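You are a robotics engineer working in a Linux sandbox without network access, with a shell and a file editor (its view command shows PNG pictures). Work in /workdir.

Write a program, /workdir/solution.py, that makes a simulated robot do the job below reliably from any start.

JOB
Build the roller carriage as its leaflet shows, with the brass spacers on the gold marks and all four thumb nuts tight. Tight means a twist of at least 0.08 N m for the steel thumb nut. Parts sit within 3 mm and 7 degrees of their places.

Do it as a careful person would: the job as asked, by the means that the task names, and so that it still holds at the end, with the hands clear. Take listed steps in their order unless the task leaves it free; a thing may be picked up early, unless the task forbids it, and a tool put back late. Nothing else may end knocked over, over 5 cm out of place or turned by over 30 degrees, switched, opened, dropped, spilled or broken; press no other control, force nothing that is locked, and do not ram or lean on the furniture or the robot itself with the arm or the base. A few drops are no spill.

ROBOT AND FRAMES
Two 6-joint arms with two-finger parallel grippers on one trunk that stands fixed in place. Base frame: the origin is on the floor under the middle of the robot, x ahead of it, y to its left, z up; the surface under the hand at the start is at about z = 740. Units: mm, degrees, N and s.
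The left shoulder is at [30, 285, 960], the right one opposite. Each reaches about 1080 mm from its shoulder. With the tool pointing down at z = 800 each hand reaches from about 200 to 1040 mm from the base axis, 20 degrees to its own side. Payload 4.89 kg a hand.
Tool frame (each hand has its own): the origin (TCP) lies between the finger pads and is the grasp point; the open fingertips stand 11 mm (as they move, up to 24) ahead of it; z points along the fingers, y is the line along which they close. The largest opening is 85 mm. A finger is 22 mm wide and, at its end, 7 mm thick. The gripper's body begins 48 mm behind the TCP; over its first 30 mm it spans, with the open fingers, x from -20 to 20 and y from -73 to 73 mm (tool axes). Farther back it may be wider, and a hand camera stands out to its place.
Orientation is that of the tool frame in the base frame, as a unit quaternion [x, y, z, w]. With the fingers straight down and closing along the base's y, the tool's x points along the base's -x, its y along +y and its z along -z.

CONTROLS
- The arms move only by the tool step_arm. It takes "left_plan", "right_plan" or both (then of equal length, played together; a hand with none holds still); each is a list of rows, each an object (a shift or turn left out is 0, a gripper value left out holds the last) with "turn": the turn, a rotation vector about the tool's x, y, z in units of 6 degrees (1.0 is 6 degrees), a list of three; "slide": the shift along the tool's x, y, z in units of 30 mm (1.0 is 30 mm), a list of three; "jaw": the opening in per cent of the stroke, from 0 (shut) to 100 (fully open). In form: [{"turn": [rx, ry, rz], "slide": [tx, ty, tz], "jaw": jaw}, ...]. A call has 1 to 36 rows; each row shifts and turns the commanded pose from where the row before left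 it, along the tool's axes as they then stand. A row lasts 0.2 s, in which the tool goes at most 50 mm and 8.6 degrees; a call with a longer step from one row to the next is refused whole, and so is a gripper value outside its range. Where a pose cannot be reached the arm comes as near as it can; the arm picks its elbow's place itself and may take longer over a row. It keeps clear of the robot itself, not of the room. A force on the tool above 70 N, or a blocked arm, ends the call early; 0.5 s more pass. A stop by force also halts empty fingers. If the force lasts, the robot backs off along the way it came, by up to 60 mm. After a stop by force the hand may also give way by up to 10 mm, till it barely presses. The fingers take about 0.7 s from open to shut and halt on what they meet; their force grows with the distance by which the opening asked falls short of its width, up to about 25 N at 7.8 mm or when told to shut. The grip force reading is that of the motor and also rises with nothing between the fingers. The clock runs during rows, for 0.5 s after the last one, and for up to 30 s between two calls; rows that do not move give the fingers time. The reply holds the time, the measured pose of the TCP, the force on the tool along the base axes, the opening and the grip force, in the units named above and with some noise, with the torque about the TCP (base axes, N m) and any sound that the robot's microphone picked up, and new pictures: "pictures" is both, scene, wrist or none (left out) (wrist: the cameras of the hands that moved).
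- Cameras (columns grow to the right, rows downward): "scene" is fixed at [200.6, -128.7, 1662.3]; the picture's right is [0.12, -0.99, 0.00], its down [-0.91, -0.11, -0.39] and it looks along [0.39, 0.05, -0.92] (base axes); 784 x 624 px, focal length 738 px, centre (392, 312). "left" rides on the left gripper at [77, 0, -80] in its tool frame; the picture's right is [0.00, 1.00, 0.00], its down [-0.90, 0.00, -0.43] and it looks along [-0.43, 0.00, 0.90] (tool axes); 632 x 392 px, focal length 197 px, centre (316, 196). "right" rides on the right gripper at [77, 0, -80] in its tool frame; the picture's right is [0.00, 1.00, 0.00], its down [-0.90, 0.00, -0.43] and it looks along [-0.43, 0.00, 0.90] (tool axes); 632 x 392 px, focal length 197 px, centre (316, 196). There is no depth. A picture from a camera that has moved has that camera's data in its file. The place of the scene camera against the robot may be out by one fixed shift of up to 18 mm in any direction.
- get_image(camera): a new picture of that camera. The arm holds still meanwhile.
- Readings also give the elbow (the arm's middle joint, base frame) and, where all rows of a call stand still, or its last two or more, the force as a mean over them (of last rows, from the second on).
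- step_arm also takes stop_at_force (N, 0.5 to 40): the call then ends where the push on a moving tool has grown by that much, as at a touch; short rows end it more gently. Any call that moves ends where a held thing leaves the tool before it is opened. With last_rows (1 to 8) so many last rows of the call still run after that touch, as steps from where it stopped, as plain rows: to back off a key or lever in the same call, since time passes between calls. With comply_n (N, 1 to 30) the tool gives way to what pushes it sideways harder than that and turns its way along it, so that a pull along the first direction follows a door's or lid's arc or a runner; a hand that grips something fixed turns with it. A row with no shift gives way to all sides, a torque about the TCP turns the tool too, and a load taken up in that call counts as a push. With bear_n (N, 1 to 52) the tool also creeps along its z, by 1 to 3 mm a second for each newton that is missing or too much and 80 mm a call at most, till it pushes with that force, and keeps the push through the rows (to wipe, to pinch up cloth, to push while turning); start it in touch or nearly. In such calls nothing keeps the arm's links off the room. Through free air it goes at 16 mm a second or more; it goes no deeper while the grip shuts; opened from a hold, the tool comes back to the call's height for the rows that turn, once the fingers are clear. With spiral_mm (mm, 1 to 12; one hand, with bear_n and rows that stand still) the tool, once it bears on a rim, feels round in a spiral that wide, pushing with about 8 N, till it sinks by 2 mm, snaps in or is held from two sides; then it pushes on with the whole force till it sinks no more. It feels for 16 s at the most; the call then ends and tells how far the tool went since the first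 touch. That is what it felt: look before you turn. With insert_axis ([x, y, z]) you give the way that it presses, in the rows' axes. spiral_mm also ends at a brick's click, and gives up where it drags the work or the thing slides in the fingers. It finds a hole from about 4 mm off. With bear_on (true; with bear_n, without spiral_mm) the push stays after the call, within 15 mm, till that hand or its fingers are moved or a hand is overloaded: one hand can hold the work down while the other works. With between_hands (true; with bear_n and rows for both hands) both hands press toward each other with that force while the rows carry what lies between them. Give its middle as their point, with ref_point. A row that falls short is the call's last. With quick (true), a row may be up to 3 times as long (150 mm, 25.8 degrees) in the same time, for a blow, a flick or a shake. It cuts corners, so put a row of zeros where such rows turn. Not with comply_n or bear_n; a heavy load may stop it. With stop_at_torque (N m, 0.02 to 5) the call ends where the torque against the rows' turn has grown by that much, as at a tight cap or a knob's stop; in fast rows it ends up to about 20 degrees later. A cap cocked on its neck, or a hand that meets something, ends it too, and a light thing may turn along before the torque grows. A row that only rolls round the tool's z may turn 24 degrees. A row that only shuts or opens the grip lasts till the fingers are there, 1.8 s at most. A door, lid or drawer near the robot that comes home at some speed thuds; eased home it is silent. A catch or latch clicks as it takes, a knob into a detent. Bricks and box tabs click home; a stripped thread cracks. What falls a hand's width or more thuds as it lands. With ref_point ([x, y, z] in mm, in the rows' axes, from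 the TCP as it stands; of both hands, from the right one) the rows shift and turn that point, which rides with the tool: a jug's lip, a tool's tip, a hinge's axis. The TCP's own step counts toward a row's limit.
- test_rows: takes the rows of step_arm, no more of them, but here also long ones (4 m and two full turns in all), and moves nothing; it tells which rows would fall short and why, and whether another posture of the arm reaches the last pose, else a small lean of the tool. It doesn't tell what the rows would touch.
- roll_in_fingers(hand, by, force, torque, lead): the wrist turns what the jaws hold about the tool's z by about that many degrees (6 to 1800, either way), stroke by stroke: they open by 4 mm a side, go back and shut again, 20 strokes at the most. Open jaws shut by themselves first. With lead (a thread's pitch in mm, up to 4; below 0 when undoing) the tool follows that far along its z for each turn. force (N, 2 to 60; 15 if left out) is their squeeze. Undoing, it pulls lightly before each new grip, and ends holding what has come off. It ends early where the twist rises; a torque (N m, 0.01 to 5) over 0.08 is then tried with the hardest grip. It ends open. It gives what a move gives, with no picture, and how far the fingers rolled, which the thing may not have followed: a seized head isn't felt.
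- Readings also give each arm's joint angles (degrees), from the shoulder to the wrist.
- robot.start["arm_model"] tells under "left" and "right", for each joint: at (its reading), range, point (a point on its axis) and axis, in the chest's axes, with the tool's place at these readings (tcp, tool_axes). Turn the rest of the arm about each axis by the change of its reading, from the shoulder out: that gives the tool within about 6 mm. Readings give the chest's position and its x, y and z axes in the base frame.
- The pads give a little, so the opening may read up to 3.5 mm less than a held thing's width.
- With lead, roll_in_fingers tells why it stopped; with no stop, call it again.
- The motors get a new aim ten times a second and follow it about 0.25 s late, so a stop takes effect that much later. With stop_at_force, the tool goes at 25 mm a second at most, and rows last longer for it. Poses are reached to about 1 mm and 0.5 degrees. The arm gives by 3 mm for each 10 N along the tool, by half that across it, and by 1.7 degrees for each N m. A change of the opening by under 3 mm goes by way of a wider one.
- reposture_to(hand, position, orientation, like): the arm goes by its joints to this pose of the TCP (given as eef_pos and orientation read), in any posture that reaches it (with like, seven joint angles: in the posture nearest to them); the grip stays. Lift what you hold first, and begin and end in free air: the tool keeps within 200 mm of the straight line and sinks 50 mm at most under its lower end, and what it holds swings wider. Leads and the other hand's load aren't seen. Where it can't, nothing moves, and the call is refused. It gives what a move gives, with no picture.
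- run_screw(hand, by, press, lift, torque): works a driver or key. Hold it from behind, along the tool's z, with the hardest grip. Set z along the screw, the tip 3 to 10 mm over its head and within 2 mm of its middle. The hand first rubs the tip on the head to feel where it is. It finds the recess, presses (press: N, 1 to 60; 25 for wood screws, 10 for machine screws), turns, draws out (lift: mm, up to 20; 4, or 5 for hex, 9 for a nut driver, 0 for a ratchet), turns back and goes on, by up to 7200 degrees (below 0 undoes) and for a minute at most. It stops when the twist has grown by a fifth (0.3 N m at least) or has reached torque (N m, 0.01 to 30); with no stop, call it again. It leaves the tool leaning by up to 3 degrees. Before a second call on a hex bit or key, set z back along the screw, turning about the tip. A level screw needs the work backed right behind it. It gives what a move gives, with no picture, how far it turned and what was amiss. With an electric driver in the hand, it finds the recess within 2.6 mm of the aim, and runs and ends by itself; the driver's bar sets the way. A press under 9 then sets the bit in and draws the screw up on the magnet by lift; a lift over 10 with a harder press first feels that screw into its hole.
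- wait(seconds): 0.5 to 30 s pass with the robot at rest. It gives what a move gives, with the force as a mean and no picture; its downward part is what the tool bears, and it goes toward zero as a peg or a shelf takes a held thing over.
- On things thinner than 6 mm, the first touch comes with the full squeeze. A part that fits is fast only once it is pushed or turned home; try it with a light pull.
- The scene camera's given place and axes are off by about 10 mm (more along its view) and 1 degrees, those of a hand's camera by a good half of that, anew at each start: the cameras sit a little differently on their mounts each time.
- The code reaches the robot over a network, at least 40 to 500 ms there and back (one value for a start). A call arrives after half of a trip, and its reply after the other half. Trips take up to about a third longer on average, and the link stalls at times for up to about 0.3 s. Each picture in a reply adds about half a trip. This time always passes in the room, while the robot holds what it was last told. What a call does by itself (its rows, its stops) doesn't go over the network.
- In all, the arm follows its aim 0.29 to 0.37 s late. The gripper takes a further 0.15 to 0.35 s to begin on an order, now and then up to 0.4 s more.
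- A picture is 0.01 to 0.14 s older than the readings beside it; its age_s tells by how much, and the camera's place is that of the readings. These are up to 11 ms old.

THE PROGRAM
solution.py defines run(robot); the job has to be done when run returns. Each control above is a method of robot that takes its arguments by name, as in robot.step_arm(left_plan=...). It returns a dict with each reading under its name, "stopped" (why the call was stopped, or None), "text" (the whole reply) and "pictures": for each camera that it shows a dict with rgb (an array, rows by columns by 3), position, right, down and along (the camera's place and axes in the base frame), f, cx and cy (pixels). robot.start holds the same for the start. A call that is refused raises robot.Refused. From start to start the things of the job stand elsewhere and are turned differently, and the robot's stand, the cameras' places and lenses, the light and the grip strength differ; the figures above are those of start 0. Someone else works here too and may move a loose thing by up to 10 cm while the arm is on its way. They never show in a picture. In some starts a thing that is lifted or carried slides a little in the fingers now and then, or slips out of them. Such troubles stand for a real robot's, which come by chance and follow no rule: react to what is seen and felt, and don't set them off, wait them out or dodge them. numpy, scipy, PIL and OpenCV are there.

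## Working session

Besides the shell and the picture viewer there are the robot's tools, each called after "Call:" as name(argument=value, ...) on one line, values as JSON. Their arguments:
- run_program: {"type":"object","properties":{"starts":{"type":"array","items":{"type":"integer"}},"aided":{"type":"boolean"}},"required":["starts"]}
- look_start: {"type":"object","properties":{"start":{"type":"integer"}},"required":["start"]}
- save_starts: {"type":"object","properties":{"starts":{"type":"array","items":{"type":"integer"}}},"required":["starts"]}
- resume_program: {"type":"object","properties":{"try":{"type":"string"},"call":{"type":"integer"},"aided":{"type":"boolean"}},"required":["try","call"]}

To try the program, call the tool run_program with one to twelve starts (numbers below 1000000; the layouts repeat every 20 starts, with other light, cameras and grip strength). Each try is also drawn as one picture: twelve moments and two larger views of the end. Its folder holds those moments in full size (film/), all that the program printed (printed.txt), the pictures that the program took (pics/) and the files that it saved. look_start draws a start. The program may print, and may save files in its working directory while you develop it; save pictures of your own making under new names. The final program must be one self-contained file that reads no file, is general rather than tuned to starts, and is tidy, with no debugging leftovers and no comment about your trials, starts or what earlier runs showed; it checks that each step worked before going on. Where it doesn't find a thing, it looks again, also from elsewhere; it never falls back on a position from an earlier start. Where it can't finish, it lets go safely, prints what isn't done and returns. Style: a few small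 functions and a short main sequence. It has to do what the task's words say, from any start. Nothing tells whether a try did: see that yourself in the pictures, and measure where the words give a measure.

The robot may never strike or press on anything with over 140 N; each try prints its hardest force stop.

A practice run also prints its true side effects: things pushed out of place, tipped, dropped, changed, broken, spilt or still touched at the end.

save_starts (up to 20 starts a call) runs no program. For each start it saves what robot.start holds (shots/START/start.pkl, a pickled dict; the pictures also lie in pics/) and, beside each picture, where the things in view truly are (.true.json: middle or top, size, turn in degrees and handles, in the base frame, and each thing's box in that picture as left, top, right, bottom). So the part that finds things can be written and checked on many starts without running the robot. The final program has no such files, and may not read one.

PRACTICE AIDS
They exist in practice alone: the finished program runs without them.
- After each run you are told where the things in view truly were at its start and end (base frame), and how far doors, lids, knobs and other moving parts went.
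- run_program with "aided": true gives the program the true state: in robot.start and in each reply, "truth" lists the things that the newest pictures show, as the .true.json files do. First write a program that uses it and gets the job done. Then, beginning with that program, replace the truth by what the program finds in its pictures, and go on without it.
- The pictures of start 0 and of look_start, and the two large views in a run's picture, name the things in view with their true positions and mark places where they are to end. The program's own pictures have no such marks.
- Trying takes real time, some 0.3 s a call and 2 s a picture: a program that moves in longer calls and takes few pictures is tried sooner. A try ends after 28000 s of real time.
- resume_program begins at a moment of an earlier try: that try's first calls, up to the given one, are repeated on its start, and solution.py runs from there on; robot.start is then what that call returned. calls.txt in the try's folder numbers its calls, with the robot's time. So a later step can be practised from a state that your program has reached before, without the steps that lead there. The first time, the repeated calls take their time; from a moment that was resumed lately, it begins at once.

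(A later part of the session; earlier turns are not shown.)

Call:
run_program(starts=[250,251,252,253,254,255,256,257,258,259])

```text
start 250: the program ran to its end; ended at 1233 s after 570 calls; force stops 0; side effects: none; picture: runs/043_start250/film.png
truly, at the start (base frame, mm): black carriage plate middle [586.0, 6.0, 770.0], turned 158.0 degrees; round spacer middle [611.0, 167.0, 746.0], turned -152.0 degrees; white guide roller middle [388.0, -19.0, 746.0], turned 97.0 degrees; round spacer middle [687.0, 118.0, 746.0], turned -108.0 degrees; white guide roller middle [540.0, 150.0, 746.0], turned -2.0 degrees; brass spacer middle [797.0, -67.0, 746.0], turned -54.0 degrees; white guide roller middle [704.0, -36.0, 746.0], turned 31.0 degrees; brass spacer middle [270.0, 59.0, 746.0], turned -70.0 degrees; white guide roller middle [735.0, 34.0, 746.0], turned -143.0 degrees; orange bridge bar middle [446.0, 96.0, 744.0], turned 165.0 degrees; orange bridge bar middle [485.0, -122.0, 744.0], turned -138.0 degrees; steel thumb nut middle [566.0, 212.0, 747.0], turned -53.0 degrees; steel thumb nut middle [492.0, 254.0, 747.0], turned -66.0 degrees; steel thumb nut middle [664.0, -66.0, 747.0], turned -66.0 degrees; steel thumb nut middle [403.0, 141.0, 747.0], turned 134.0 degrees; roller carriage leaflet middle [747.0, 310.0, 873.0], turned -53.0 degrees
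truly, at the end (base frame, mm): black carriage plate middle [584.0, 6.0, 770.0], turned 159.0 degrees; round spacer middle [602.0, -44.0, 756.0], turned 137.0 degrees; white guide roller middle [567.0, 55.0, 768.0], turned 116.0 degrees; round spacer middle [630.0, 30.0, 756.0], turned -79.0 degrees; white guide roller middle [631.0, 31.0, 768.0], turned 16.0 degrees; brass spacer middle [567.0, 55.0, 756.0], turned -23.0 degrees; white guide roller middle [601.0, -44.0, 768.0], turned -31.0 degrees; white guide roller middle [538.0, -20.0, 768.0], turned -6.0 degrees; orange bridge bar middle [616.0, -7.0, 778.0], turned 159.0 degrees; orange bridge bar middle [553.0, 18.0, 778.0], turned 159.0 degrees; steel thumb nut middle [538.0, -19.0, 790.0], turned 55.0 degrees; steel thumb nut middle [567.0, 55.0, 790.0], turned -58.0 degrees; steel thumb nut middle [630.0, 30.0, 790.0], turned -17.0 degrees; steel thumb nut middle [601.0, -44.0, 790.0], turned 53.0 degrees
truly, parts that move: flat spares box inner wall turns from 90 (shut) to 0 (open) degrees: 0 at the start, 0 to 0 on the way, 0 at the end; flat spares box right front ear turns from 90 (shut) to 0 (open) degrees: -0 at the start, -0 to -0 on the way, -0 at the end; flat spares box left front ear turns from 90 (shut) to 0 (open) degrees: -0 at the start, -0 to -0 on the way, -0 at the end
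Trying again: the part has slipped out of the fingers.
Trying again: the bridge bar isn't as it was seen before.

start 251: the program ran to its end; ended at 1331 s after 582 calls; force stops 0; side effects: none; picture: runs/043_start251/film.png
truly, at the start (base frame, mm): black carriage plate middle [662.0, 15.0, 770.0], turned -46.0 degrees; round spacer middle [619.0, 184.0, 746.0], turned 23.0 degrees; white guide roller middle [472.0, -87.0, 746.0], turned -109.0 degrees; round spacer middle [530.0, 62.0, 746.0], turned 24.0 degrees; white guide roller middle [538.0, -57.0, 746.0], turned 21.0 degrees; brass spacer middle [936.0, -58.0, 746.0], turned 12.0 degrees; white guide roller middle [782.0, 83.0, 746.0], turned 75.0 degrees; brass spacer middle [628.0, -98.0, 746.0], turned 31.0 degrees; white guide roller middle [730.0, -111.0, 746.0], turned -82.0 degrees; orange bridge bar middle [455.0, 10.0, 744.0], turned 93.0 degrees; orange bridge bar middle [813.0, -176.0, 744.0], turned -53.0 degrees; steel thumb nut middle [736.0, -46.0, 747.0], turned -130.0 degrees; steel thumb nut middle [631.0, 129.0, 747.0], turned 85.0 degrees; steel thumb nut middle [746.0, 115.0, 747.0], turned 124.0 degrees; steel thumb nut middle [589.0, -143.0, 747.0], turned -101.0 degrees; roller carriage leaflet middle [907.0, 222.0, 873.0], turned -57.0 degrees
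truly, at the end (base frame, mm): black carriage plate middle [662.0, 15.0, 770.0], turned -46.0 degrees; round spacer middle [667.0, 67.0, 756.0], turned 73.0 degrees; white guide roller middle [668.0, 67.0, 768.0], turned -32.0 degrees; round spacer middle [610.0, 12.0, 756.0], turned 108.0 degrees; white guide roller middle [610.0, 12.0, 768.0], turned 115.0 degrees; brass spacer middle [714.0, 18.0, 756.0], turned 74.0 degrees; white guide roller middle [657.0, -37.0, 768.0], turned -1.0 degrees; brass spacer middle [657.0, -37.0, 756.0], turned 13.0 degrees; white guide roller middle [714.0, 18.0, 768.0], turned -60.0 degrees; orange bridge bar middle [639.0, 40.0, 778.0], turned 134.0 degrees; orange bridge bar middle [685.0, -9.0, 778.0], turned -46.0 degrees; steel thumb nut middle [668.0, 68.0, 790.0], turned -76.0 degrees; steel thumb nut middle [610.0, 12.0, 790.0], turned -179.0 degrees; steel thumb nut middle [715.0, 19.0, 790.0], turned 127.0 degrees; steel thumb nut middle [657.0, -37.0, 790.0], turned -175.0 degrees
truly, parts that move: flat spares box inner wall turns from 90 (shut) to 0 (open) degrees: 0 at the start, 0 to 0 on the way, 0 at the end
Trying again: the part has slipped out of the fingers.
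Putting a fallen round spacer right.
Trying again: the part has slipped out of the fingers.

start 252: the program ran to its end; ended at 909 s after 516 calls; force stops 0; side effects: none; picture: runs/043_start252/film.png
truly, at the start (base frame, mm): black carriage plate middle [575.0, -82.0, 770.0], turned -111.0 degrees; round spacer middle [702.0, 103.0, 746.0], turned 175.0 degrees; white guide roller middle [453.0, -45.0, 746.0], turned 62.0 degrees; round spacer middle [638.0, 125.0, 746.0], turned 117.0 degrees; white guide roller middle [382.0, 89.0, 746.0], turned 15.0 degrees; brass spacer middle [431.0, 111.0, 746.0], turned 74.0 degrees; white guide roller middle [400.0, -144.0, 746.0], turned -60.0 degrees; brass spacer middle [463.0, -151.0, 746.0], turned -32.0 degrees; white guide roller middle [649.0, -204.0, 746.0], turned 143.0 degrees; orange bridge bar middle [542.0, 50.0, 744.0], turned -69.0 degrees; orange bridge bar middle [458.0, -209.0, 744.0], turned -77.0 degrees; steel thumb nut middle [397.0, -7.0, 747.0], turned 128.0 degrees; steel thumb nut middle [326.0, 36.0, 747.0], turned -48.0 degrees; steel thumb nut middle [510.0, -280.0, 747.0], turned -121.0 degrees; steel thumb nut middle [677.0, -296.0, 747.0], turned 64.0 degrees; pulley middle [630.0, -440.0, 749.0], turned 90.0 degrees
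truly, at the end (base frame, mm): black carriage plate middle [575.0, -82.0, 770.0], turned -112.0 degrees; round spacer middle [551.0, -35.0, 756.0], turned -157.0 degrees; white guide roller middle [599.0, -129.0, 768.0], turned -1.0 degrees; round spacer middle [624.0, -66.0, 756.0], turned 144.0 degrees; white guide roller middle [550.0, -36.0, 768.0], turned 23.0 degrees; brass spacer middle [599.0, -128.0, 756.0], turned 7.0 degrees; white guide roller middle [525.0, -99.0, 768.0], turned 57.0 degrees; brass spacer middle [525.0, -99.0, 756.0], turned 127.0 degrees; white guide roller middle [625.0, -66.0, 768.0], turned -169.0 degrees; orange bridge bar middle [562.0, -113.0, 778.0], turned -112.0 degrees; orange bridge bar middle [588.0, -51.0, 778.0], turned -112.0 degrees; steel thumb nut middle [525.0, -98.0, 790.0], turned -168.0 degrees; steel thumb nut middle [625.0, -66.0, 790.0], turned -50.0 degrees; steel thumb nut middle [599.0, -129.0, 790.0], turned -164.0 degrees; steel thumb nut middle [551.0, -35.0, 790.0], turned 63.0 degrees; flat spares box right front ear middle [355.0, -420.0, 741.0], turned to -0.0 degrees (shut 90.0, open 0.0)
truly, parts that move: flat spares box inner wall turns from 90 (shut) to 0 (open) degrees: 0 at the start, 0 to 0 on the way, 0 at the end; flat spares box right front ear turns from 90 (shut) to 0 (open) degrees: -0 at the start, -0 to -0 on the way, -0 at the end
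Trying again: the round spacer isn't as it was seen before.

start 253: the program ran to its end; ended at 1120 s after 512 calls; force stops 0; side effects: none; picture: runs/043_start253/film.png
truly, at the start (base frame, mm): black carriage plate middle [323.0, 33.0, 770.0], turned -10.0 degrees; round spacer middle [354.0, 196.0, 746.0], turned 90.0 degrees; white guide roller middle [474.0, 102.0, 746.0], turned -87.0 degrees; round spacer middle [370.0, -88.0, 746.0], turned -12.0 degrees; white guide roller middle [563.0, -2.0, 746.0], turned 151.0 degrees; brass spacer middle [439.0, -3.0, 746.0], turned 68.0 degrees; white guide roller middle [575.0, -149.0, 746.0], turned 88.0 degrees; brass spacer middle [495.0, -31.0, 746.0], turned -47.0 degrees; white guide roller middle [516.0, -125.0, 746.0], turned 167.0 degrees; orange bridge bar middle [247.0, 191.0, 744.0], turned 145.0 degrees; orange bridge bar middle [354.0, -128.0, 744.0], turned 87.0 degrees; steel thumb nut middle [486.0, 12.0, 747.0], turned 146.0 degrees; steel thumb nut middle [433.0, 46.0, 747.0], turned 150.0 degrees; steel thumb nut middle [220.0, -36.0, 747.0], turned 154.0 degrees; steel thumb nut middle [444.0, 150.0, 747.0], turned -103.0 degrees; pulley middle [530.0, -340.0, 749.0], turned 90.0 degrees
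truly, at the end (base frame, mm): black carriage plate middle [322.0, 32.0, 770.0], turned -9.0 degrees; round spacer middle [294.0, 77.0, 756.0], turned 111.0 degrees; white guide roller middle [361.0, 66.0, 768.0], turned -56.0 degrees; round spacer middle [282.0, -2.0, 756.0], turned 99.0 degrees; white guide roller middle [282.0, -2.0, 768.0], turned -78.0 degrees; brass spacer middle [361.0, 67.0, 756.0], turned 111.0 degrees; white guide roller middle [349.0, -12.0, 768.0], turned 50.0 degrees; brass spacer middle [349.0, -12.0, 756.0], turned -70.0 degrees; white guide roller middle [294.0, 77.0, 768.0], turned -142.0 degrees; orange bridge bar middle [289.0, 38.0, 778.0], turned 171.0 degrees; orange bridge bar middle [355.0, 28.0, 778.0], turned 171.0 degrees; steel thumb nut middle [282.0, -2.0, 790.0], turned -93.0 degrees; steel thumb nut middle [349.0, -12.0, 790.0], turned 93.0 degrees; steel thumb nut middle [362.0, 67.0, 790.0], turned 165.0 degrees; steel thumb nut middle [294.0, 77.0, 790.0], turned -83.0 degrees; flat spares box middle [350.0, -422.0, 741.0], turned -180.0 degrees
truly, parts that move: flat spares box inner wall turns from 90 (shut) to 0 (open) degrees: 0 at the start, 0 to 0 on the way, 0 at the end; flat spares box left front ear turns from 90 (shut) to 0 (open) degrees: -0 at the start, -0 to -0 on the way, -0 at the end

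start 254: the program ran to its end; ended at 980 s after 531 calls; force stops 0; side effects: none; picture: runs/043_start254/film.png
truly, at the start (base frame, mm): black carriage plate middle [567.0, -50.0, 770.0], turned 127.0 degrees; round spacer middle [661.0, 93.0, 746.0], turned -49.0 degrees; white guide roller middle [444.0, 5.0, 746.0], turned 129.0 degrees; round spacer middle [425.0, -138.0, 746.0], turned 153.0 degrees; white guide roller middle [382.0, -114.0, 746.0], turned -132.0 degrees; brass spacer middle [688.0, -145.0, 746.0], turned 134.0 degrees; white guide roller middle [731.0, -251.0, 746.0], turned 143.0 degrees; brass spacer middle [736.0, -31.0, 746.0], turned 0.0 degrees; white guide roller middle [601.0, -174.0, 746.0], turned 96.0 degrees; orange bridge bar middle [580.0, 110.0, 744.0], turned 55.0 degrees; orange bridge bar middle [498.0, -235.0, 744.0], turned -125.0 degrees; steel thumb nut middle [514.0, -181.0, 747.0], turned 130.0 degrees; steel thumb nut middle [484.0, -146.0, 747.0], turned -90.0 degrees; steel thumb nut middle [678.0, 11.0, 747.0], turned 109.0 degrees; steel thumb nut middle [766.0, -178.0, 747.0], turned 3.0 degrees; roller carriage leaflet middle [800.0, 150.0, 873.0], turned -48.0 degrees
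truly, at the end (base frame, mm): black carriage plate middle [566.0, -50.0, 770.0], turned 127.0 degrees; round spacer middle [618.0, -53.0, 756.0], turned -52.0 degrees; white guide roller middle [513.0, -48.0, 768.0], turned -153.0 degrees; white guide roller middle [554.0, -101.0, 768.0], turned 142.0 degrees; brass spacer middle [577.0, 1.0, 756.0], turned 128.0 degrees; white guide roller middle [618.0, -53.0, 768.0], turned -150.0 degrees; brass spacer middle [513.0, -47.0, 756.0], turned 68.0 degrees; white guide roller middle [576.0, 1.0, 768.0], turned 113.0 degrees; orange bridge bar middle [586.0, -77.0, 778.0], turned 127.0 degrees; orange bridge bar middle [545.0, -23.0, 778.0], turned -53.0 degrees; steel thumb nut middle [513.0, -47.0, 790.0], turned -132.0 degrees; steel thumb nut middle [618.0, -53.0, 790.0], turned -82.0 degrees; steel thumb nut middle [577.0, 1.0, 790.0], turned 116.0 degrees; steel thumb nut middle [555.0, -101.0, 790.0], turned -69.0 degrees
truly, parts that move: flat spares box right front ear turns from 90 (shut) to 0 (open) degrees: -0 at the start, -0 to -0 on the way, -0 at the end; flat spares box inner wall turns from 90 (shut) to 0 (open) degrees: 0 at the start, 0 to 0 on the way, 0 at the end; flat spares box left front ear turns from 90 (shut) to 0 (open) degrees: -0 at the start, -0 to -0 on the way, -0 at the end

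start 255: the program ran to its end; ended at 1226 s after 572 calls; force stops 0; side effects: none; picture: runs/043_start255/film.png
truly, at the start (base frame, mm): black carriage plate middle [446.0, 59.0, 770.0], turned -50.0 degrees; round spacer middle [672.0, 36.0, 746.0], turned -113.0 degrees; white guide roller middle [588.0, 9.0, 746.0], turned 34.0 degrees; round spacer middle [581.0, -77.0, 746.0], turned 14.0 degrees; white guide roller middle [369.0, 135.0, 746.0], turned -32.0 degrees; brass spacer middle [574.0, 156.0, 746.0], turned -168.0 degrees; white guide roller middle [645.0, -52.0, 746.0], turned 84.0 degrees; brass spacer middle [629.0, -135.0, 746.0], turned -129.0 degrees; white guide roller middle [701.0, -107.0, 746.0], turned -116.0 degrees; orange bridge bar middle [551.0, 286.0, 744.0], turned -83.0 degrees; orange bridge bar middle [841.0, -44.0, 744.0], turned 23.0 degrees; steel thumb nut middle [434.0, 204.0, 747.0], turned 18.0 degrees; steel thumb nut middle [609.0, 54.0, 747.0], turned 45.0 degrees; steel thumb nut middle [700.0, 98.0, 747.0], turned 66.0 degrees; steel thumb nut middle [702.0, -20.0, 747.0], turned 103.0 degrees; flat spares box inner wall middle [756.0, -190.0, 741.0], turned to 0.0 degrees (shut 90.0, open 0.0)
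truly, at the end (base frame, mm): black carriage plate middle [445.0, 59.0, 770.0], turned -50.0 degrees; round spacer middle [454.0, 111.0, 756.0], turned -113.0 degrees; white guide roller middle [454.0, 111.0, 768.0], turned 34.0 degrees; round spacer middle [392.0, 60.0, 756.0], turned 114.0 degrees; white guide roller middle [392.0, 60.0, 768.0], turned 38.0 degrees; brass spacer middle [497.0, 59.0, 756.0], turned -171.0 degrees; white guide roller middle [436.0, 8.0, 768.0], turned 4.0 degrees; brass spacer middle [436.0, 8.0, 756.0], turned -171.0 degrees; white guide roller middle [497.0, 59.0, 768.0], turned -106.0 degrees; orange bridge bar middle [423.0, 86.0, 778.0], turned -50.0 degrees; orange bridge bar middle [467.0, 34.0, 778.0], turned -50.0 degrees; steel thumb nut middle [436.0, 8.0, 790.0], turned -71.0 degrees; steel thumb nut middle [454.0, 111.0, 790.0], turned -114.0 degrees; steel thumb nut middle [497.0, 59.0, 790.0], turned 65.0 degrees; steel thumb nut middle [392.0, 60.0, 790.0], turned -156.0 degrees
truly, parts that move: flat spares box inner wall turns from 90 (shut) to 0 (open) degrees: 0 at the start, 0 to 0 on the way, 0 at the end; flat spares box right front ear turns from 90 (shut) to 0 (open) degrees: -0 at the start, -0 to -0 on the way, -0 at the end
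Trying again: the part has slipped out of the fingers.
Trying again: the thumb nut isn't as it was seen before.

start 256: the program ran to its end; ended at 995 s after 543 calls; force stops 0; side effects: none; picture: runs/043_start256/film.png
truly, at the start (base frame, mm): black carriage plate middle [527.0, 74.0, 770.0], turned -45.0 degrees; round spacer middle [646.0, 58.0, 746.0], turned 141.0 degrees; white guide roller middle [378.0, -15.0, 746.0], turned 155.0 degrees; round spacer middle [258.0, 84.0, 746.0], turned 27.0 degrees; white guide roller middle [316.0, 102.0, 746.0], turned -64.0 degrees; brass spacer middle [481.0, 161.0, 746.0], turned -55.0 degrees; white guide roller middle [570.0, -104.0, 746.0], turned -148.0 degrees; brass spacer middle [450.0, -22.0, 746.0], turned 4.0 degrees; white guide roller middle [784.0, -13.0, 746.0], turned 139.0 degrees; orange bridge bar middle [378.0, 81.0, 744.0], turned -54.0 degrees; orange bridge bar middle [620.0, -20.0, 744.0], turned 89.0 degrees; steel thumb nut middle [577.0, 157.0, 747.0], turned -37.0 degrees; steel thumb nut middle [389.0, 213.0, 747.0], turned -111.0 degrees; steel thumb nut middle [521.0, 198.0, 747.0], turned -80.0 degrees; steel thumb nut middle [503.0, -44.0, 747.0], turned 128.0 degrees; roller carriage leaflet middle [739.0, 290.0, 873.0], turned -43.0 degrees
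truly, at the end (base frame, mm): black carriage plate middle [526.0, 74.0, 770.0], turned -45.0 degrees; round spacer middle [474.0, 70.0, 756.0], turned -123.0 degrees; white guide roller middle [530.0, 126.0, 768.0], turned 150.0 degrees; round spacer middle [530.0, 127.0, 756.0], turned 1.0 degrees; white guide roller middle [474.0, 69.0, 768.0], turned 11.0 degrees; brass spacer middle [578.0, 78.0, 756.0], turned -45.0 degrees; white guide roller middle [522.0, 22.0, 768.0], turned 137.0 degrees; brass spacer middle [522.0, 22.0, 756.0], turned -46.0 degrees; white guide roller middle [578.0, 78.0, 768.0], turned 153.0 degrees; orange bridge bar middle [502.0, 98.0, 778.0], turned -45.0 degrees; orange bridge bar middle [550.0, 50.0, 778.0], turned 135.0 degrees; steel thumb nut middle [530.0, 126.0, 790.0], turned -40.0 degrees; steel thumb nut middle [578.0, 78.0, 790.0], turned -126.0 degrees; steel thumb nut middle [474.0, 70.0, 790.0], turned 5.0 degrees; steel thumb nut middle [522.0, 22.0, 790.0], turned 43.0 degrees
truly, parts that move: flat spares box inner wall turns from 90 (shut) to 0 (open) degrees: 0 at the start, 0 to 0 on the way, 0 at the end; flat spares box right front ear turns from 90 (shut) to 0 (open) degrees: -0 at the start, -0 to -0 on the way, -0 at the end

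start 257: the program ran to its end; ended at 1269 s after 529 calls; force stops 0; side effects: none; picture: runs/043_start257/film.png
truly, at the start (base frame, mm): black carriage plate middle [688.0, 61.0, 770.0], turned -147.0 degrees; round spacer middle [602.0, 125.0, 746.0], turned -104.0 degrees; white guide roller middle [589.0, 367.0, 746.0], turned 64.0 degrees; round spacer middle [575.0, 171.0, 746.0], turned 150.0 degrees; white guide roller middle [469.0, 186.0, 746.0], turned 28.0 degrees; brass spacer middle [546.0, 215.0, 746.0], turned -94.0 degrees; white guide roller middle [708.0, -110.0, 746.0], turned -99.0 degrees; brass spacer middle [808.0, -50.0, 746.0], turned 137.0 degrees; white guide roller middle [754.0, -37.0, 746.0], turned -165.0 degrees; orange bridge bar middle [607.0, -46.0, 744.0], turned -91.0 degrees; orange bridge bar middle [596.0, -158.0, 744.0], turned 59.0 degrees; steel thumb nut middle [765.0, 126.0, 747.0], turned 127.0 degrees; steel thumb nut middle [602.0, 252.0, 747.0], turned -75.0 degrees; steel thumb nut middle [461.0, 71.0, 747.0], turned -164.0 degrees; steel thumb nut middle [830.0, 40.0, 747.0], turned 68.0 degrees; roller carriage leaflet middle [864.0, 278.0, 873.0], turned -38.0 degrees
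truly, at the end (base frame, mm): black carriage plate middle [685.0, 61.0, 770.0], turned -148.0 degrees; white guide roller middle [678.0, 10.0, 768.0], turned -43.0 degrees; white guide roller middle [636.0, 77.0, 768.0], turned 91.0 degrees; white guide roller middle [735.0, 45.0, 768.0], turned -99.0 degrees; white guide roller middle [693.0, 113.0, 768.0], turned -163.0 degrees; orange bridge bar middle [657.0, 43.0, 778.0], turned 32.0 degrees; orange bridge bar middle [714.0, 79.0, 778.0], turned -148.0 degrees; steel thumb nut middle [765.0, 126.0, 747.0], turned 127.0 degrees; steel thumb nut middle [693.0, 113.0, 790.0], turned -93.0 degrees; steel thumb nut middle [461.0, 71.0, 747.0], turned -164.0 degrees; steel thumb nut middle [830.0, 40.0, 747.0], turned 68.0 degrees
truly, parts that move: flat spares box right front ear turns from 90 (shut) to 0 (open) degrees: -0 at the start, -0 to -0 on the way, -0 at the end; flat spares box inner wall turns from 90 (shut) to 0 (open) degrees: 0 at the start, 0 to 0 on the way, 0 at the end; flat spares box left front ear turns from 90 (shut) to 0 (open) degrees: -0 at the start, -0 to -0 on the way, -0 at the end
Trying again: the round spacer isn't as it was seen before.
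Trying again: the thumb nut doesn't get tight.
Trying again: the thumb nut doesn't get tight.
Trying again: the thumb nut doesn't get tight.
Stopped: 3 tries with the thumb nut were in vain. Not done: thumb nut, thumb nut, thumb nut, thumb nut.

start 258: the program ran to its end; ended at 995 s after 538 calls; force stops 0; side effects: none; picture: runs/043_start258/film.png
truly, at the start (base frame, mm): black carriage plate middle [643.0, 32.0, 770.0], turned -51.0 degrees; round spacer middle [743.0, -96.0, 746.0], turned -146.0 degrees; white guide roller middle [536.0, 69.0, 746.0], turned -75.0 degrees; round spacer middle [754.0, 103.0, 746.0], turned 119.0 degrees; white guide roller middle [548.0, -66.0, 746.0], turned 71.0 degrees; brass spacer middle [844.0, -13.0, 746.0], turned 20.0 degrees; white guide roller middle [687.0, -107.0, 746.0], turned -151.0 degrees; brass spacer middle [443.0, -39.0, 746.0], turned -12.0 degrees; white guide roller middle [825.0, -68.0, 746.0], turned 0.0 degrees; orange bridge bar middle [478.0, 22.0, 744.0], turned 54.0 degrees; orange bridge bar middle [631.0, -175.0, 744.0], turned 62.0 degrees; steel thumb nut middle [510.0, 134.0, 747.0], turned -87.0 degrees; steel thumb nut middle [693.0, 118.0, 747.0], turned 57.0 degrees; steel thumb nut middle [872.0, -162.0, 747.0], turned -23.0 degrees; steel thumb nut middle [610.0, 147.0, 747.0], turned -56.0 degrees; flat spares box inner wall middle [826.0, -261.0, 741.0], turned to 0.0 degrees (shut 90.0, open 0.0)
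truly, at the end (base frame, mm): black carriage plate middle [642.0, 33.0, 770.0], turned -52.0 degrees; round spacer middle [590.0, 35.0, 756.0], turned -48.0 degrees; white guide roller middle [652.0, 84.0, 768.0], turned -57.0 degrees; round spacer middle [653.0, 84.0, 756.0], turned 117.0 degrees; white guide roller middle [695.0, 31.0, 768.0], turned 82.0 degrees; brass spacer middle [632.0, -19.0, 756.0], turned -53.0 degrees; white guide roller middle [632.0, -19.0, 768.0], turned 127.0 degrees; white guide roller middle [590.0, 34.0, 768.0], turned 108.0 degrees; orange bridge bar middle [663.0, 6.0, 778.0], turned 128.0 degrees; orange bridge bar middle [621.0, 59.0, 778.0], turned 128.0 degrees; steel thumb nut middle [653.0, 84.0, 790.0], turned -98.0 degrees; steel thumb nut middle [590.0, 35.0, 790.0], turned 145.0 degrees; steel thumb nut middle [695.0, 31.0, 790.0], turned -15.0 degrees; steel thumb nut middle [632.0, -19.0, 790.0], turned -158.0 degrees
truly, parts that move: flat spares box inner wall turns from 90 (shut) to 0 (open) degrees: 0 at the start, 0 to 0 on the way, 0 at the end; door lever turns from 0 (shut) to 40 (open) degrees: -0 at the start, -0 to -0 on the way, -0 at the end; flat spares box left front ear turns from 90 (shut) to 0 (open) degrees: -0 at the start, -0 to -0 on the way, -0 at the end
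Trying again: the part has slipped out of the fingers.

start 259: the program ran to its end; ended at 1419 s after 598 calls; force stops 0; side effects: none; picture: runs/043_start259/film.png
truly, at the start (base frame, mm): black carriage plate middle [579.0, 1.0, 770.0], turned 131.0 degrees; round spacer middle [509.0, -287.0, 746.0], turned 26.0 degrees; white guide roller middle [361.0, -108.0, 746.0], turned 155.0 degrees; round spacer middle [730.0, -83.0, 746.0], turned -132.0 degrees; white guide roller middle [316.0, 12.0, 746.0], turned -174.0 degrees; brass spacer middle [698.0, -134.0, 746.0], turned 161.0 degrees; white guide roller middle [666.0, -65.0, 746.0], turned 139.0 degrees; brass spacer middle [768.0, -113.0, 746.0], turned -66.0 degrees; white guide roller middle [472.0, -123.0, 746.0], turned 73.0 degrees; orange bridge bar middle [383.0, -54.0, 744.0], turned -133.0 degrees; orange bridge bar middle [579.0, -184.0, 744.0], turned 51.0 degrees; steel thumb nut middle [451.0, 57.0, 747.0], turned -84.0 degrees; steel thumb nut middle [629.0, -142.0, 747.0], turned 81.0 degrees; steel thumb nut middle [475.0, 101.0, 747.0], turned -123.0 degrees; steel thumb nut middle [565.0, -241.0, 747.0], turned -56.0 degrees; roller carriage leaflet middle [781.0, 197.0, 873.0], turned -35.0 degrees
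truly, at the end (base frame, mm): black carriage plate middle [579.0, 3.0, 770.0], turned 130.0 degrees; round spacer middle [571.0, -49.0, 756.0], turned 17.0 degrees; white guide roller middle [588.0, 54.0, 768.0], turned 143.0 degrees; round spacer middle [632.0, 3.0, 756.0], turned -123.0 degrees; white guide roller middle [527.0, 3.0, 768.0], turned -103.0 degrees; brass spacer middle [588.0, 54.0, 756.0], turned -173.0 degrees; white guide roller middle [632.0, 3.0, 768.0], turned 147.0 degrees; brass spacer middle [527.0, 3.0, 756.0], turned 10.0 degrees; white guide roller middle [571.0, -49.0, 768.0], turned -16.0 degrees; orange bridge bar middle [557.0, 29.0, 778.0], turned -50.0 degrees; orange bridge bar middle [601.0, -23.0, 778.0], turned 130.0 degrees; steel thumb nut middle [571.0, -49.0, 790.0], turned 178.0 degrees; steel thumb nut middle [632.0, 3.0, 790.0], turned 92.0 degrees; steel thumb nut middle [588.0, 55.0, 790.0], turned -124.0 degrees; steel thumb nut middle [527.0, 3.0, 790.0], turned 57.0 degrees
truly, parts that move: flat spares box right front ear turns from 90 (shut) to 0 (open) degrees: -0 at the start, -0 to -0 on the way, -0 at the end; flat spares box inner wall turns from 90 (shut) to 0 (open) degrees: 0 at the start, 0 to 0 on the way, 0 at the end; flat spares box left front ear turns from 90 (shut) to 0 (open) degrees: -0 at the start, -0 to -0 on the way, -0 at the end
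Trying again: the part has slipped out of the fingers.
Trying again: the thumb nut has slipped.
```

```bash
cd /workdir && cmp solution.py dev/final_v4.py && echo same; ls runs/043_start257 | head; cat runs/043_start257/printed.txt | tail -20; tail -50 runs/043_start257/calls.txt | cut -c1-260
```

```text
same
calls.txt
film
film.png
pics
printed.txt
solution.py
Trying again: the round spacer isn't as it was seen before.
Trying again: the thumb nut doesn't get tight.
Trying again: the thumb nut doesn't get tight.
Trying again: the thumb nut doesn't get tight.
Stopped: 3 tries with the thumb nut were in vain. Not done: thumb nut, thumb nut, thumb nut, thumb nut.
480 1097.0 s step_arm
481 1101.7 s step_arm
482 1103.1 s step_arm
483 1106.5 s step_arm
484 1108.2 s step_arm
485 1113.6 s step_arm
486 1115.3 s step_arm
487 1118.7 s step_arm
488 1120.1 s step_arm
489 1124.3 s step_arm
490 1126.4 s step_arm
491 1129.9 s step_arm
492 1131.4 s step_arm
493 1136.8 s step_arm
494 1138.7 s step_arm
495 1140.9 s step_arm
496 1142.6 s step_arm
497 1153.0 s step_arm
498 1154.5 s step_arm
499 1156.3 s step_arm
500 1157.7 s step_arm
501 1168.6 s step_arm
502 1170.0 s step_arm
503 1171.8 s step_arm
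504 1173.3 s step_arm
505 1183.7 s step_arm
506 1185.1 s step_arm
507 1187.0 s step_arm
508 1188.4 s step_arm
509 1198.9 s step_arm
510 1200.3 s step_arm
511 1202.2 s step_arm
512 1203.6 s step_arm
513 1214.0 s step_arm
514 1215.7 s step_arm
515 1217.5 s step_arm
516 1219.0 s step_arm
517 1229.4 s step_arm
518 1230.8 s step_arm
519 1232.7 s step_arm
520 1234.1 s step_arm
521 1244.2 s step_arm
522 1246.1 s step_arm
523 1247.9 s step_arm
524 1249.3 s step_arm
525 1259.8 s step_arm
526 1261.2 s step_arm
527 1262.6 s step_arm
528 1264.7 s step_arm
529 1268.5 s step_arm
```

```bash
cd /workdir && grep -n "TIGHT\|def tighten\|def regrip_nut\|def screw\|def run_down\|def mount_nut" dev/job.py; sed -n '/^def regrip_nut/,$p' dev/job.py | head -220
```

```text
479:TIGHT = 0.18        # N m
482:def regrip_nut(hand, xy, z, yaw, opening):
490:def tighten(work, step):
510:        resisted += hand.shift(yaw=-105, swing=3, stop_at_torque=TIGHT) and hand.holds(NUT)
def regrip_nut(hand, xy, z, yaw, opening):
    hand.open_to(NUT.width + 9)
    if hand.aim[4:].any():
        hand.move(pose(xy, z, hand.aim[3]))
    hand.move(pose(xy, z, yaw), swing=23.5)
    hand.open_to(opening)


def tighten(work, step):
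    """Run the nut down stroke by stroke, then turn it slowly with a hard grip till it resists."""
    hand = work.hand_for(work.on_plate(step.place))
    hand.open_to(NUT.width + 9)
    work.check_plate(step.place)
    xy, z = work.on_plate(step.place), work.bench_z + step.seat - 1
    hand.move(pose(xy, work.bench_z + STUD_TOP + 8, hand.aim[3]), step=2)
    if hand.lower_to(z, step=3):
        raise Trouble("the fingers don't get around the thumb nut")
    run_down = 0
    for _ in range(14):
        regrip_nut(hand, xy, z, hand.facing(xy) + STROKE / 2, NUT.width - 4)
        start = hand.at[3]
        hand.shift(z=-PITCH * STROKE / 360, yaw=-STROKE, swing=23.5, stop_at_torque=0.09)
        run_down += start - hand.at[3]
        if run_down > 360 * THREAD_TURNS - 120:
            break
    resisted = 0
    for _ in range(8):
        regrip_nut(hand, xy, z, hand.facing(xy), 0)
        resisted += hand.shift(yaw=-105, swing=3, stop_at_torque=TIGHT) and hand.holds(NUT)
        if resisted == 2:
            break
    hand.open_to(NUT.width + 9)
    if resisted < 2:
        raise Trouble("the thumb nut doesn't get tight")


# ---------------------------------------------------------------- the job

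def insist(action, work, step, tries):
    for _ in range(tries):
        try:
            let_go(work)
            return action(work, step)
        except Trouble as trouble:
            print(f"Trying again: {trouble}.")
    raise Failure(f"{tries} tries with the {step.kind.name} were in vain")


def run(robot):
    work, steps = Workplace(robot), list(LEAFLET)
    try:
        for hand in reversed(work.hands):
            hand.rise_to(CLEAR_Z)
        work.hands[1].park()
        work.calibrate_camera()
        work.map_bench()
        while steps:
            insist(mount, work, steps[0], tries=12)
            work.mounted.append(steps[0])
            if steps[0].kind is NUT:
                insist(tighten, work, steps[0], tries=3)
            steps.pop(0)
    except (Trouble, Failure, robot.Refused) as reason:
        print(f"Stopped: {reason}. Not done: {', '.join(step.kind.name for step in steps)}.")
    with suppress(Trouble, robot.Refused):
        let_go(work)
    with suppress(Trouble, robot.Refused):
        work.hand.park()
```

View /workdir/runs/043_start257/film.png

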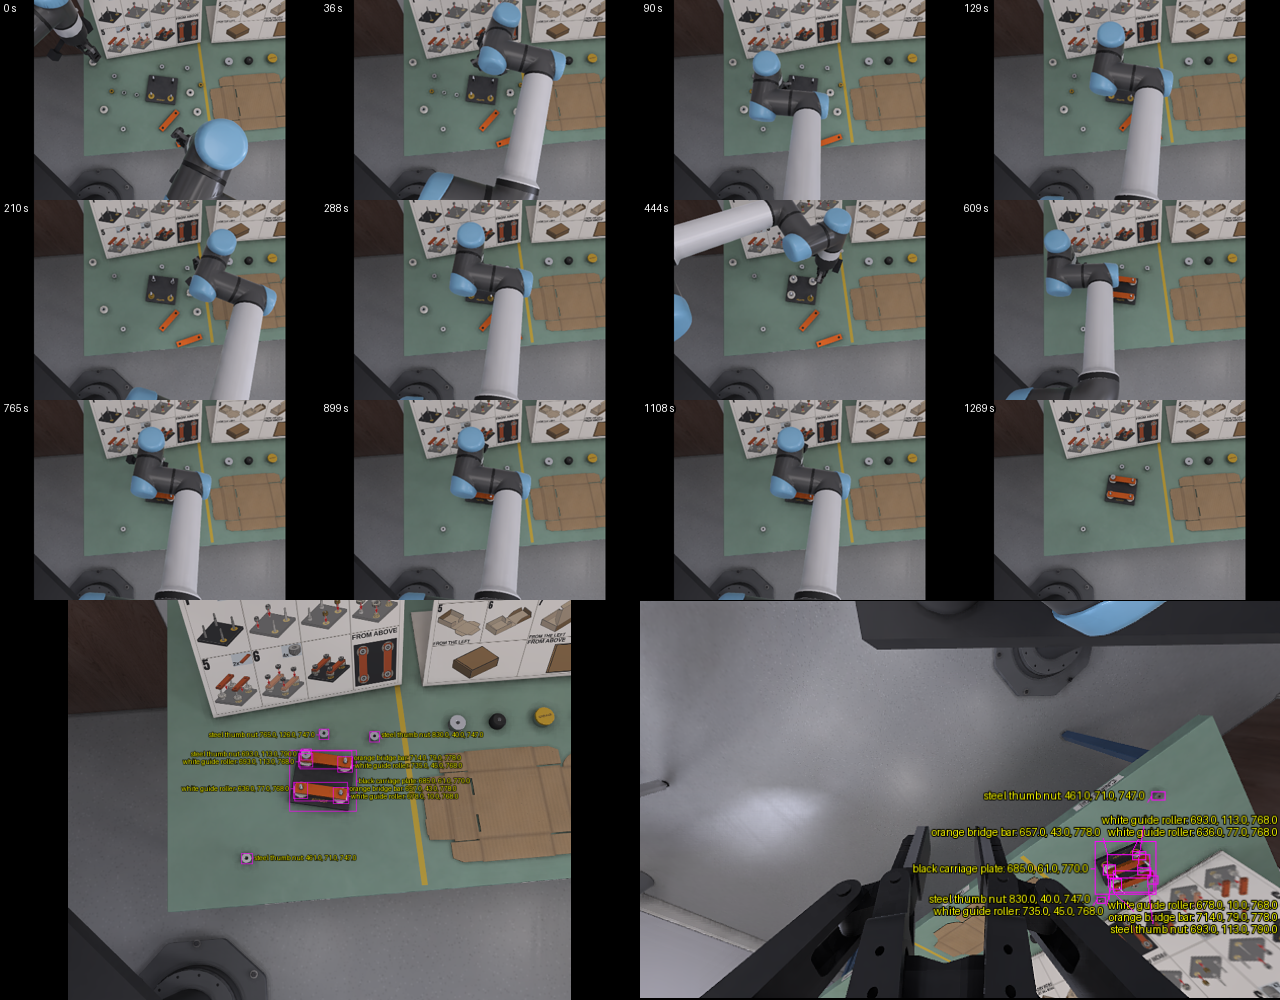

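```bash
cd /workdir && awk '{d=$2-p; p=$2; printf "%s %s %s d=%.1f\n",$1,$2,$4,d}' runs/043_start257/calls.txt | sed -n 235,365p | column -c 200; cat dev/hooks.py; cat dev/x_edge.py; cat dev/lg.sh; cat dev/build.py
```

```text
# ================================================================ DEV HOOKS
import pickle as _pk, time as _time, traceback as _tb
np.set_printoptions(suppress=True, precision=2, linewidth=200)
KINDS = (ROUND, BRASS, ROLLER, BAR, NUT)
_LOG = open('log.txt', 'w', buffering=1); _VIEWS = []; _S = dict(call=0, t=0, truth=[], t0=_time.time(), depth=0, work=None)
def _say(*a): print(f"[{_S['call']} {_S['t']:.0f}s rt{_time.time()-_S['t0']:.0f}]" + ' ' * _S['depth'], *a, file=_LOG)
def _short(x):
    if isinstance(x, Sighting): return f"<{x.kind.name + '*' * x.turns + '~' * x.awry if x.kind else ''} {x.xy} yaw {x.yaw:.1f} sup {x.support:.2f} gr {x.growth}{' on %d' % x.ground if x.awry else ''}>"
    if isinstance(x, Kind): return x.name
    if isinstance(x, Step): return f"{x.kind.name}@{x.place}"
    if isinstance(x, (Workplace, View, Edge)): return ''
    if isinstance(x, Hand): return x.side
    if isinstance(x, (list, tuple)): return '[' + ' '.join(_short(i) for i in x) + ']'
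    if isinstance(x, float): return f'{x:.2f}'
    return str(x)
_SEEN = []
def _news(t):
    key = (t['name'], *np.round(np.array(t['centre']) / 5), t.get('tilt'))
    new = key not in _SEEN and t.get('tilt', 0) > 3; _SEEN.append(key)
    if new: _say('    NEW', t)
    return new
_send = Hand.send
_settle = Hand.settle
def _logged_settle(self):
    before = self.at - self.aim; _settle(self); _S['call'] += 1; _say('  . settle', before, self.at - self.aim)
Hand.settle = _logged_settle
_read = Hand.read
def _logged_read(self, r): _S['reply'] = r; _read(self, r)
Hand.read = _logged_read
def _logged_send(self, rows, goal=None, **o):
    g = self.aim if goal is None else goal
    try: return _send(self, rows, goal, **o)
    finally:
        _log_send(self, rows, o)
        if not _S['reply']['stopped'] and np.linalg.norm((g - self.at)[:3]) > 6: _say('    ASTRAY', self.at - g)
def _log_send(self, rows, o):
    r = _S['reply']; _S['call'] += 1; _S['t'] = r['time_s']; h = self.side
    what = f"jaw{rows[0]['jaw']*.85:.0f}" if 'jaw' in rows[0] else f'{len(rows)}r'
    _say(f"  . {h[0]} {what} {({k: v for k, v in o.items() if k != 'insert_axis'}) or ''} at {self.at} F {r[h+'_wrist_force']} Mz {r[h+'_moment'][2]} w {self.opening} g {r[h+'_finger_force']} j7 {r[h+'_joint angles'][6]}", (r['stopped'] or '')[11:110], *[l[:140] for l in r['text'].split('\n') if not l.startswith(('left_', 'right_', 'chest', 'time', 'stopped', 'picture')) and 'joints allow' not in l and 'pics/' not in l])
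    if r.get('truth') and ('pictures' in o or self.taken_at is not None):
        _S['truth'] = r['truth']
        _say('    T', [(t['name'].split()[-1][:5], t['centre'], t.get('yaw'), t.get('tilt')) for t in r['truth'] if 'plate' in t['name'] or (distance(t['centre'], self.at) < 25 or _news(t)) and 'box' not in t['name'] and 'leaf' not in t['name']])
    if 'pictures' in o:
        p = r['pictures'][h]
        _VIEWS.append(dict(call=_S['call'], side=h, tcp=self.tcp, at=self.at, mount=self.mount, taken_at=self.taken_at, truth=r.get('truth'), bench_z=_S['work'].bench_z,
                           plate=_S['work'].plate and (_S['work'].plate.xy, _S['work'].plate.yaw), stack=[f.name for f in _tb.extract_stack() if not f.name.startswith('_')][-5:], step=_S.get('step'), mounted=len(_S['work'].mounted), parts=[(KINDS.index(p.kind), p.xy, p.yaw) for p in _S['work'].parts],
                           picture=dict(p, rgb=cv2.imencode('.png', np.asarray(p['rgb']))[1])))
    return r
Hand.send = _logged_send
def _wrap(owner, name, quiet=False):
    f = owner.get(name) if isinstance(owner, dict) else getattr(owner, name, None)
    if f is None: return
    def _g(*a, **k):
        for x in a:
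            if isinstance(x, Step): _S['step'] = (x.kind.name, x.place, x.seat)
            if isinstance(x, Workplace): _S['work'] = x
        if not quiet: _say('>', name, _short(a))
        _S['depth'] += 1
        try: out = f(*a, **k)
        except Exception as e: _say('!', name, repr(e)); raise
        finally: _S['depth'] -= 1
        if out is not None: _say('<', name, _short(out), _short(a[0].plate) if name == 'check_plate' else '')
        return out
    if isinstance(owner, dict): owner[name] = _g
    else: setattr(owner, name, _g)
for _n in 'mount pick line_up slide_on feels_seated tighten drag_free pick_stray set_right tip_over'.split(): _wrap(globals(), _n)
for _n in 'looks_seated held_part look_at calibrate find_plate grip_pose free_spot'.split(): _wrap(globals(), _n, True)
for _n in 'locate __init__'.split(): _wrap(Workplace, _n)
for _n in 'check_plate examine strays'.split(): _wrap(Workplace, _n, True)
_run = run
def run(robot):
    try: _run(robot)
    finally: _pk.dump(_VIEWS, open('views.pkl', 'wb')); print(f"calls {_S['call']} rt {_time.time()-_S['t0']:.0f}")

# practice only: go on from the second bar
_insist = insist
def insist(action, work, step, tries):
    if len(work.mounted) < 9: return
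    if len(work.mounted) > 9: raise Failure("enough")
    work.hand.lost_along = np.linspace((813, -176), (790, -150), 12)
    _insist(action, work, step, 6)
def points_to_gold(view, plate, bench_z): return abs(wrapped(plate.yaw + 45)) < 45
_PLACES = [(0, 0), (70, 0)]
_set_right = set_right
def set_right(work, hand, part):
    if not _PLACES or hand.opening > 12: return _set_right(work, hand, part)
    start = hand.taken_at[:2]; xy = work.on_plate(np.array(_PLACES.pop(0), float)); print('STAGE', _S['call'])
    hand.rise_to(work.bench_z + TRAVEL + 10)
    hand.travel(pose(xy, work.bench_z + TRAVEL + 10, hand.facing(xy) + wrapped(work.plate.yaw + 90 - hand.facing(xy), 180)), step=30)
    hand.lower_to(work.bench_z + 2, step=3); hand.shift(z=1); hand.release(8); hand.rise_to(work.bench_z + TRAVEL)
    hand.look(); hand.lost_along = np.linspace(start, hand.at[:2], 12)
    _say('STAGED'); raise Trouble('staged')
#!/bin/bash
# lg.sh run from to : compact log between calls
awk -v a=$2 -v b=$3 '{n=substr($1,2)+0} n>=a&&n<=b' runs/$1/log.txt | sed "s/; the commanded.*//; s/the force on the tool changed by as much as was asked/FORCE/; s/(right hand)://; s/(left hand)://; s/{'pictures': 'wrist'}/PIC/; s/'stop_at_//; s/\.0\([],]\)/\1/g; s/  */ /g; s/('plate[^)]*), //" | cut -c1-${4:-190}
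"""usage: build.py [extra dev files...]; without any it writes the clean final file"""
import sys,re
D='/workdir/dev/'
text=''
for n in ['vision','motion','job']:
    text+=re.sub(r'\Afrom \w+ import \*\n','\n',open(D+n+'.py').read())
for n in sys.argv[1:]: text+=open(D+n+'.py').read()
import symtable,builtins
env={'__name__':'__main__'}; import os,tempfile; os.chdir(tempfile.mkdtemp()); exec(compile(text,'solution.py','exec'),env)
def walk(t):
    for y in t.get_symbols():
        if y.is_global() and y.is_referenced(): yield y.get_name()
    for c in t.get_children(): yield from walk(c)
top=symtable.symtable(text,"s","exec"); used=set(walk(top)); missing=[n for c in top.get_children() for n in walk(c) if n not in env and not hasattr(builtins,n)]
assert not missing, missing
print('unused:',[n for n in env if n not in used and not n.startswith('_') and n!='run'])
open('/workdir/solution.py','w').write(text); print(len(text.splitlines()),'lines')bash: column: command not found
```

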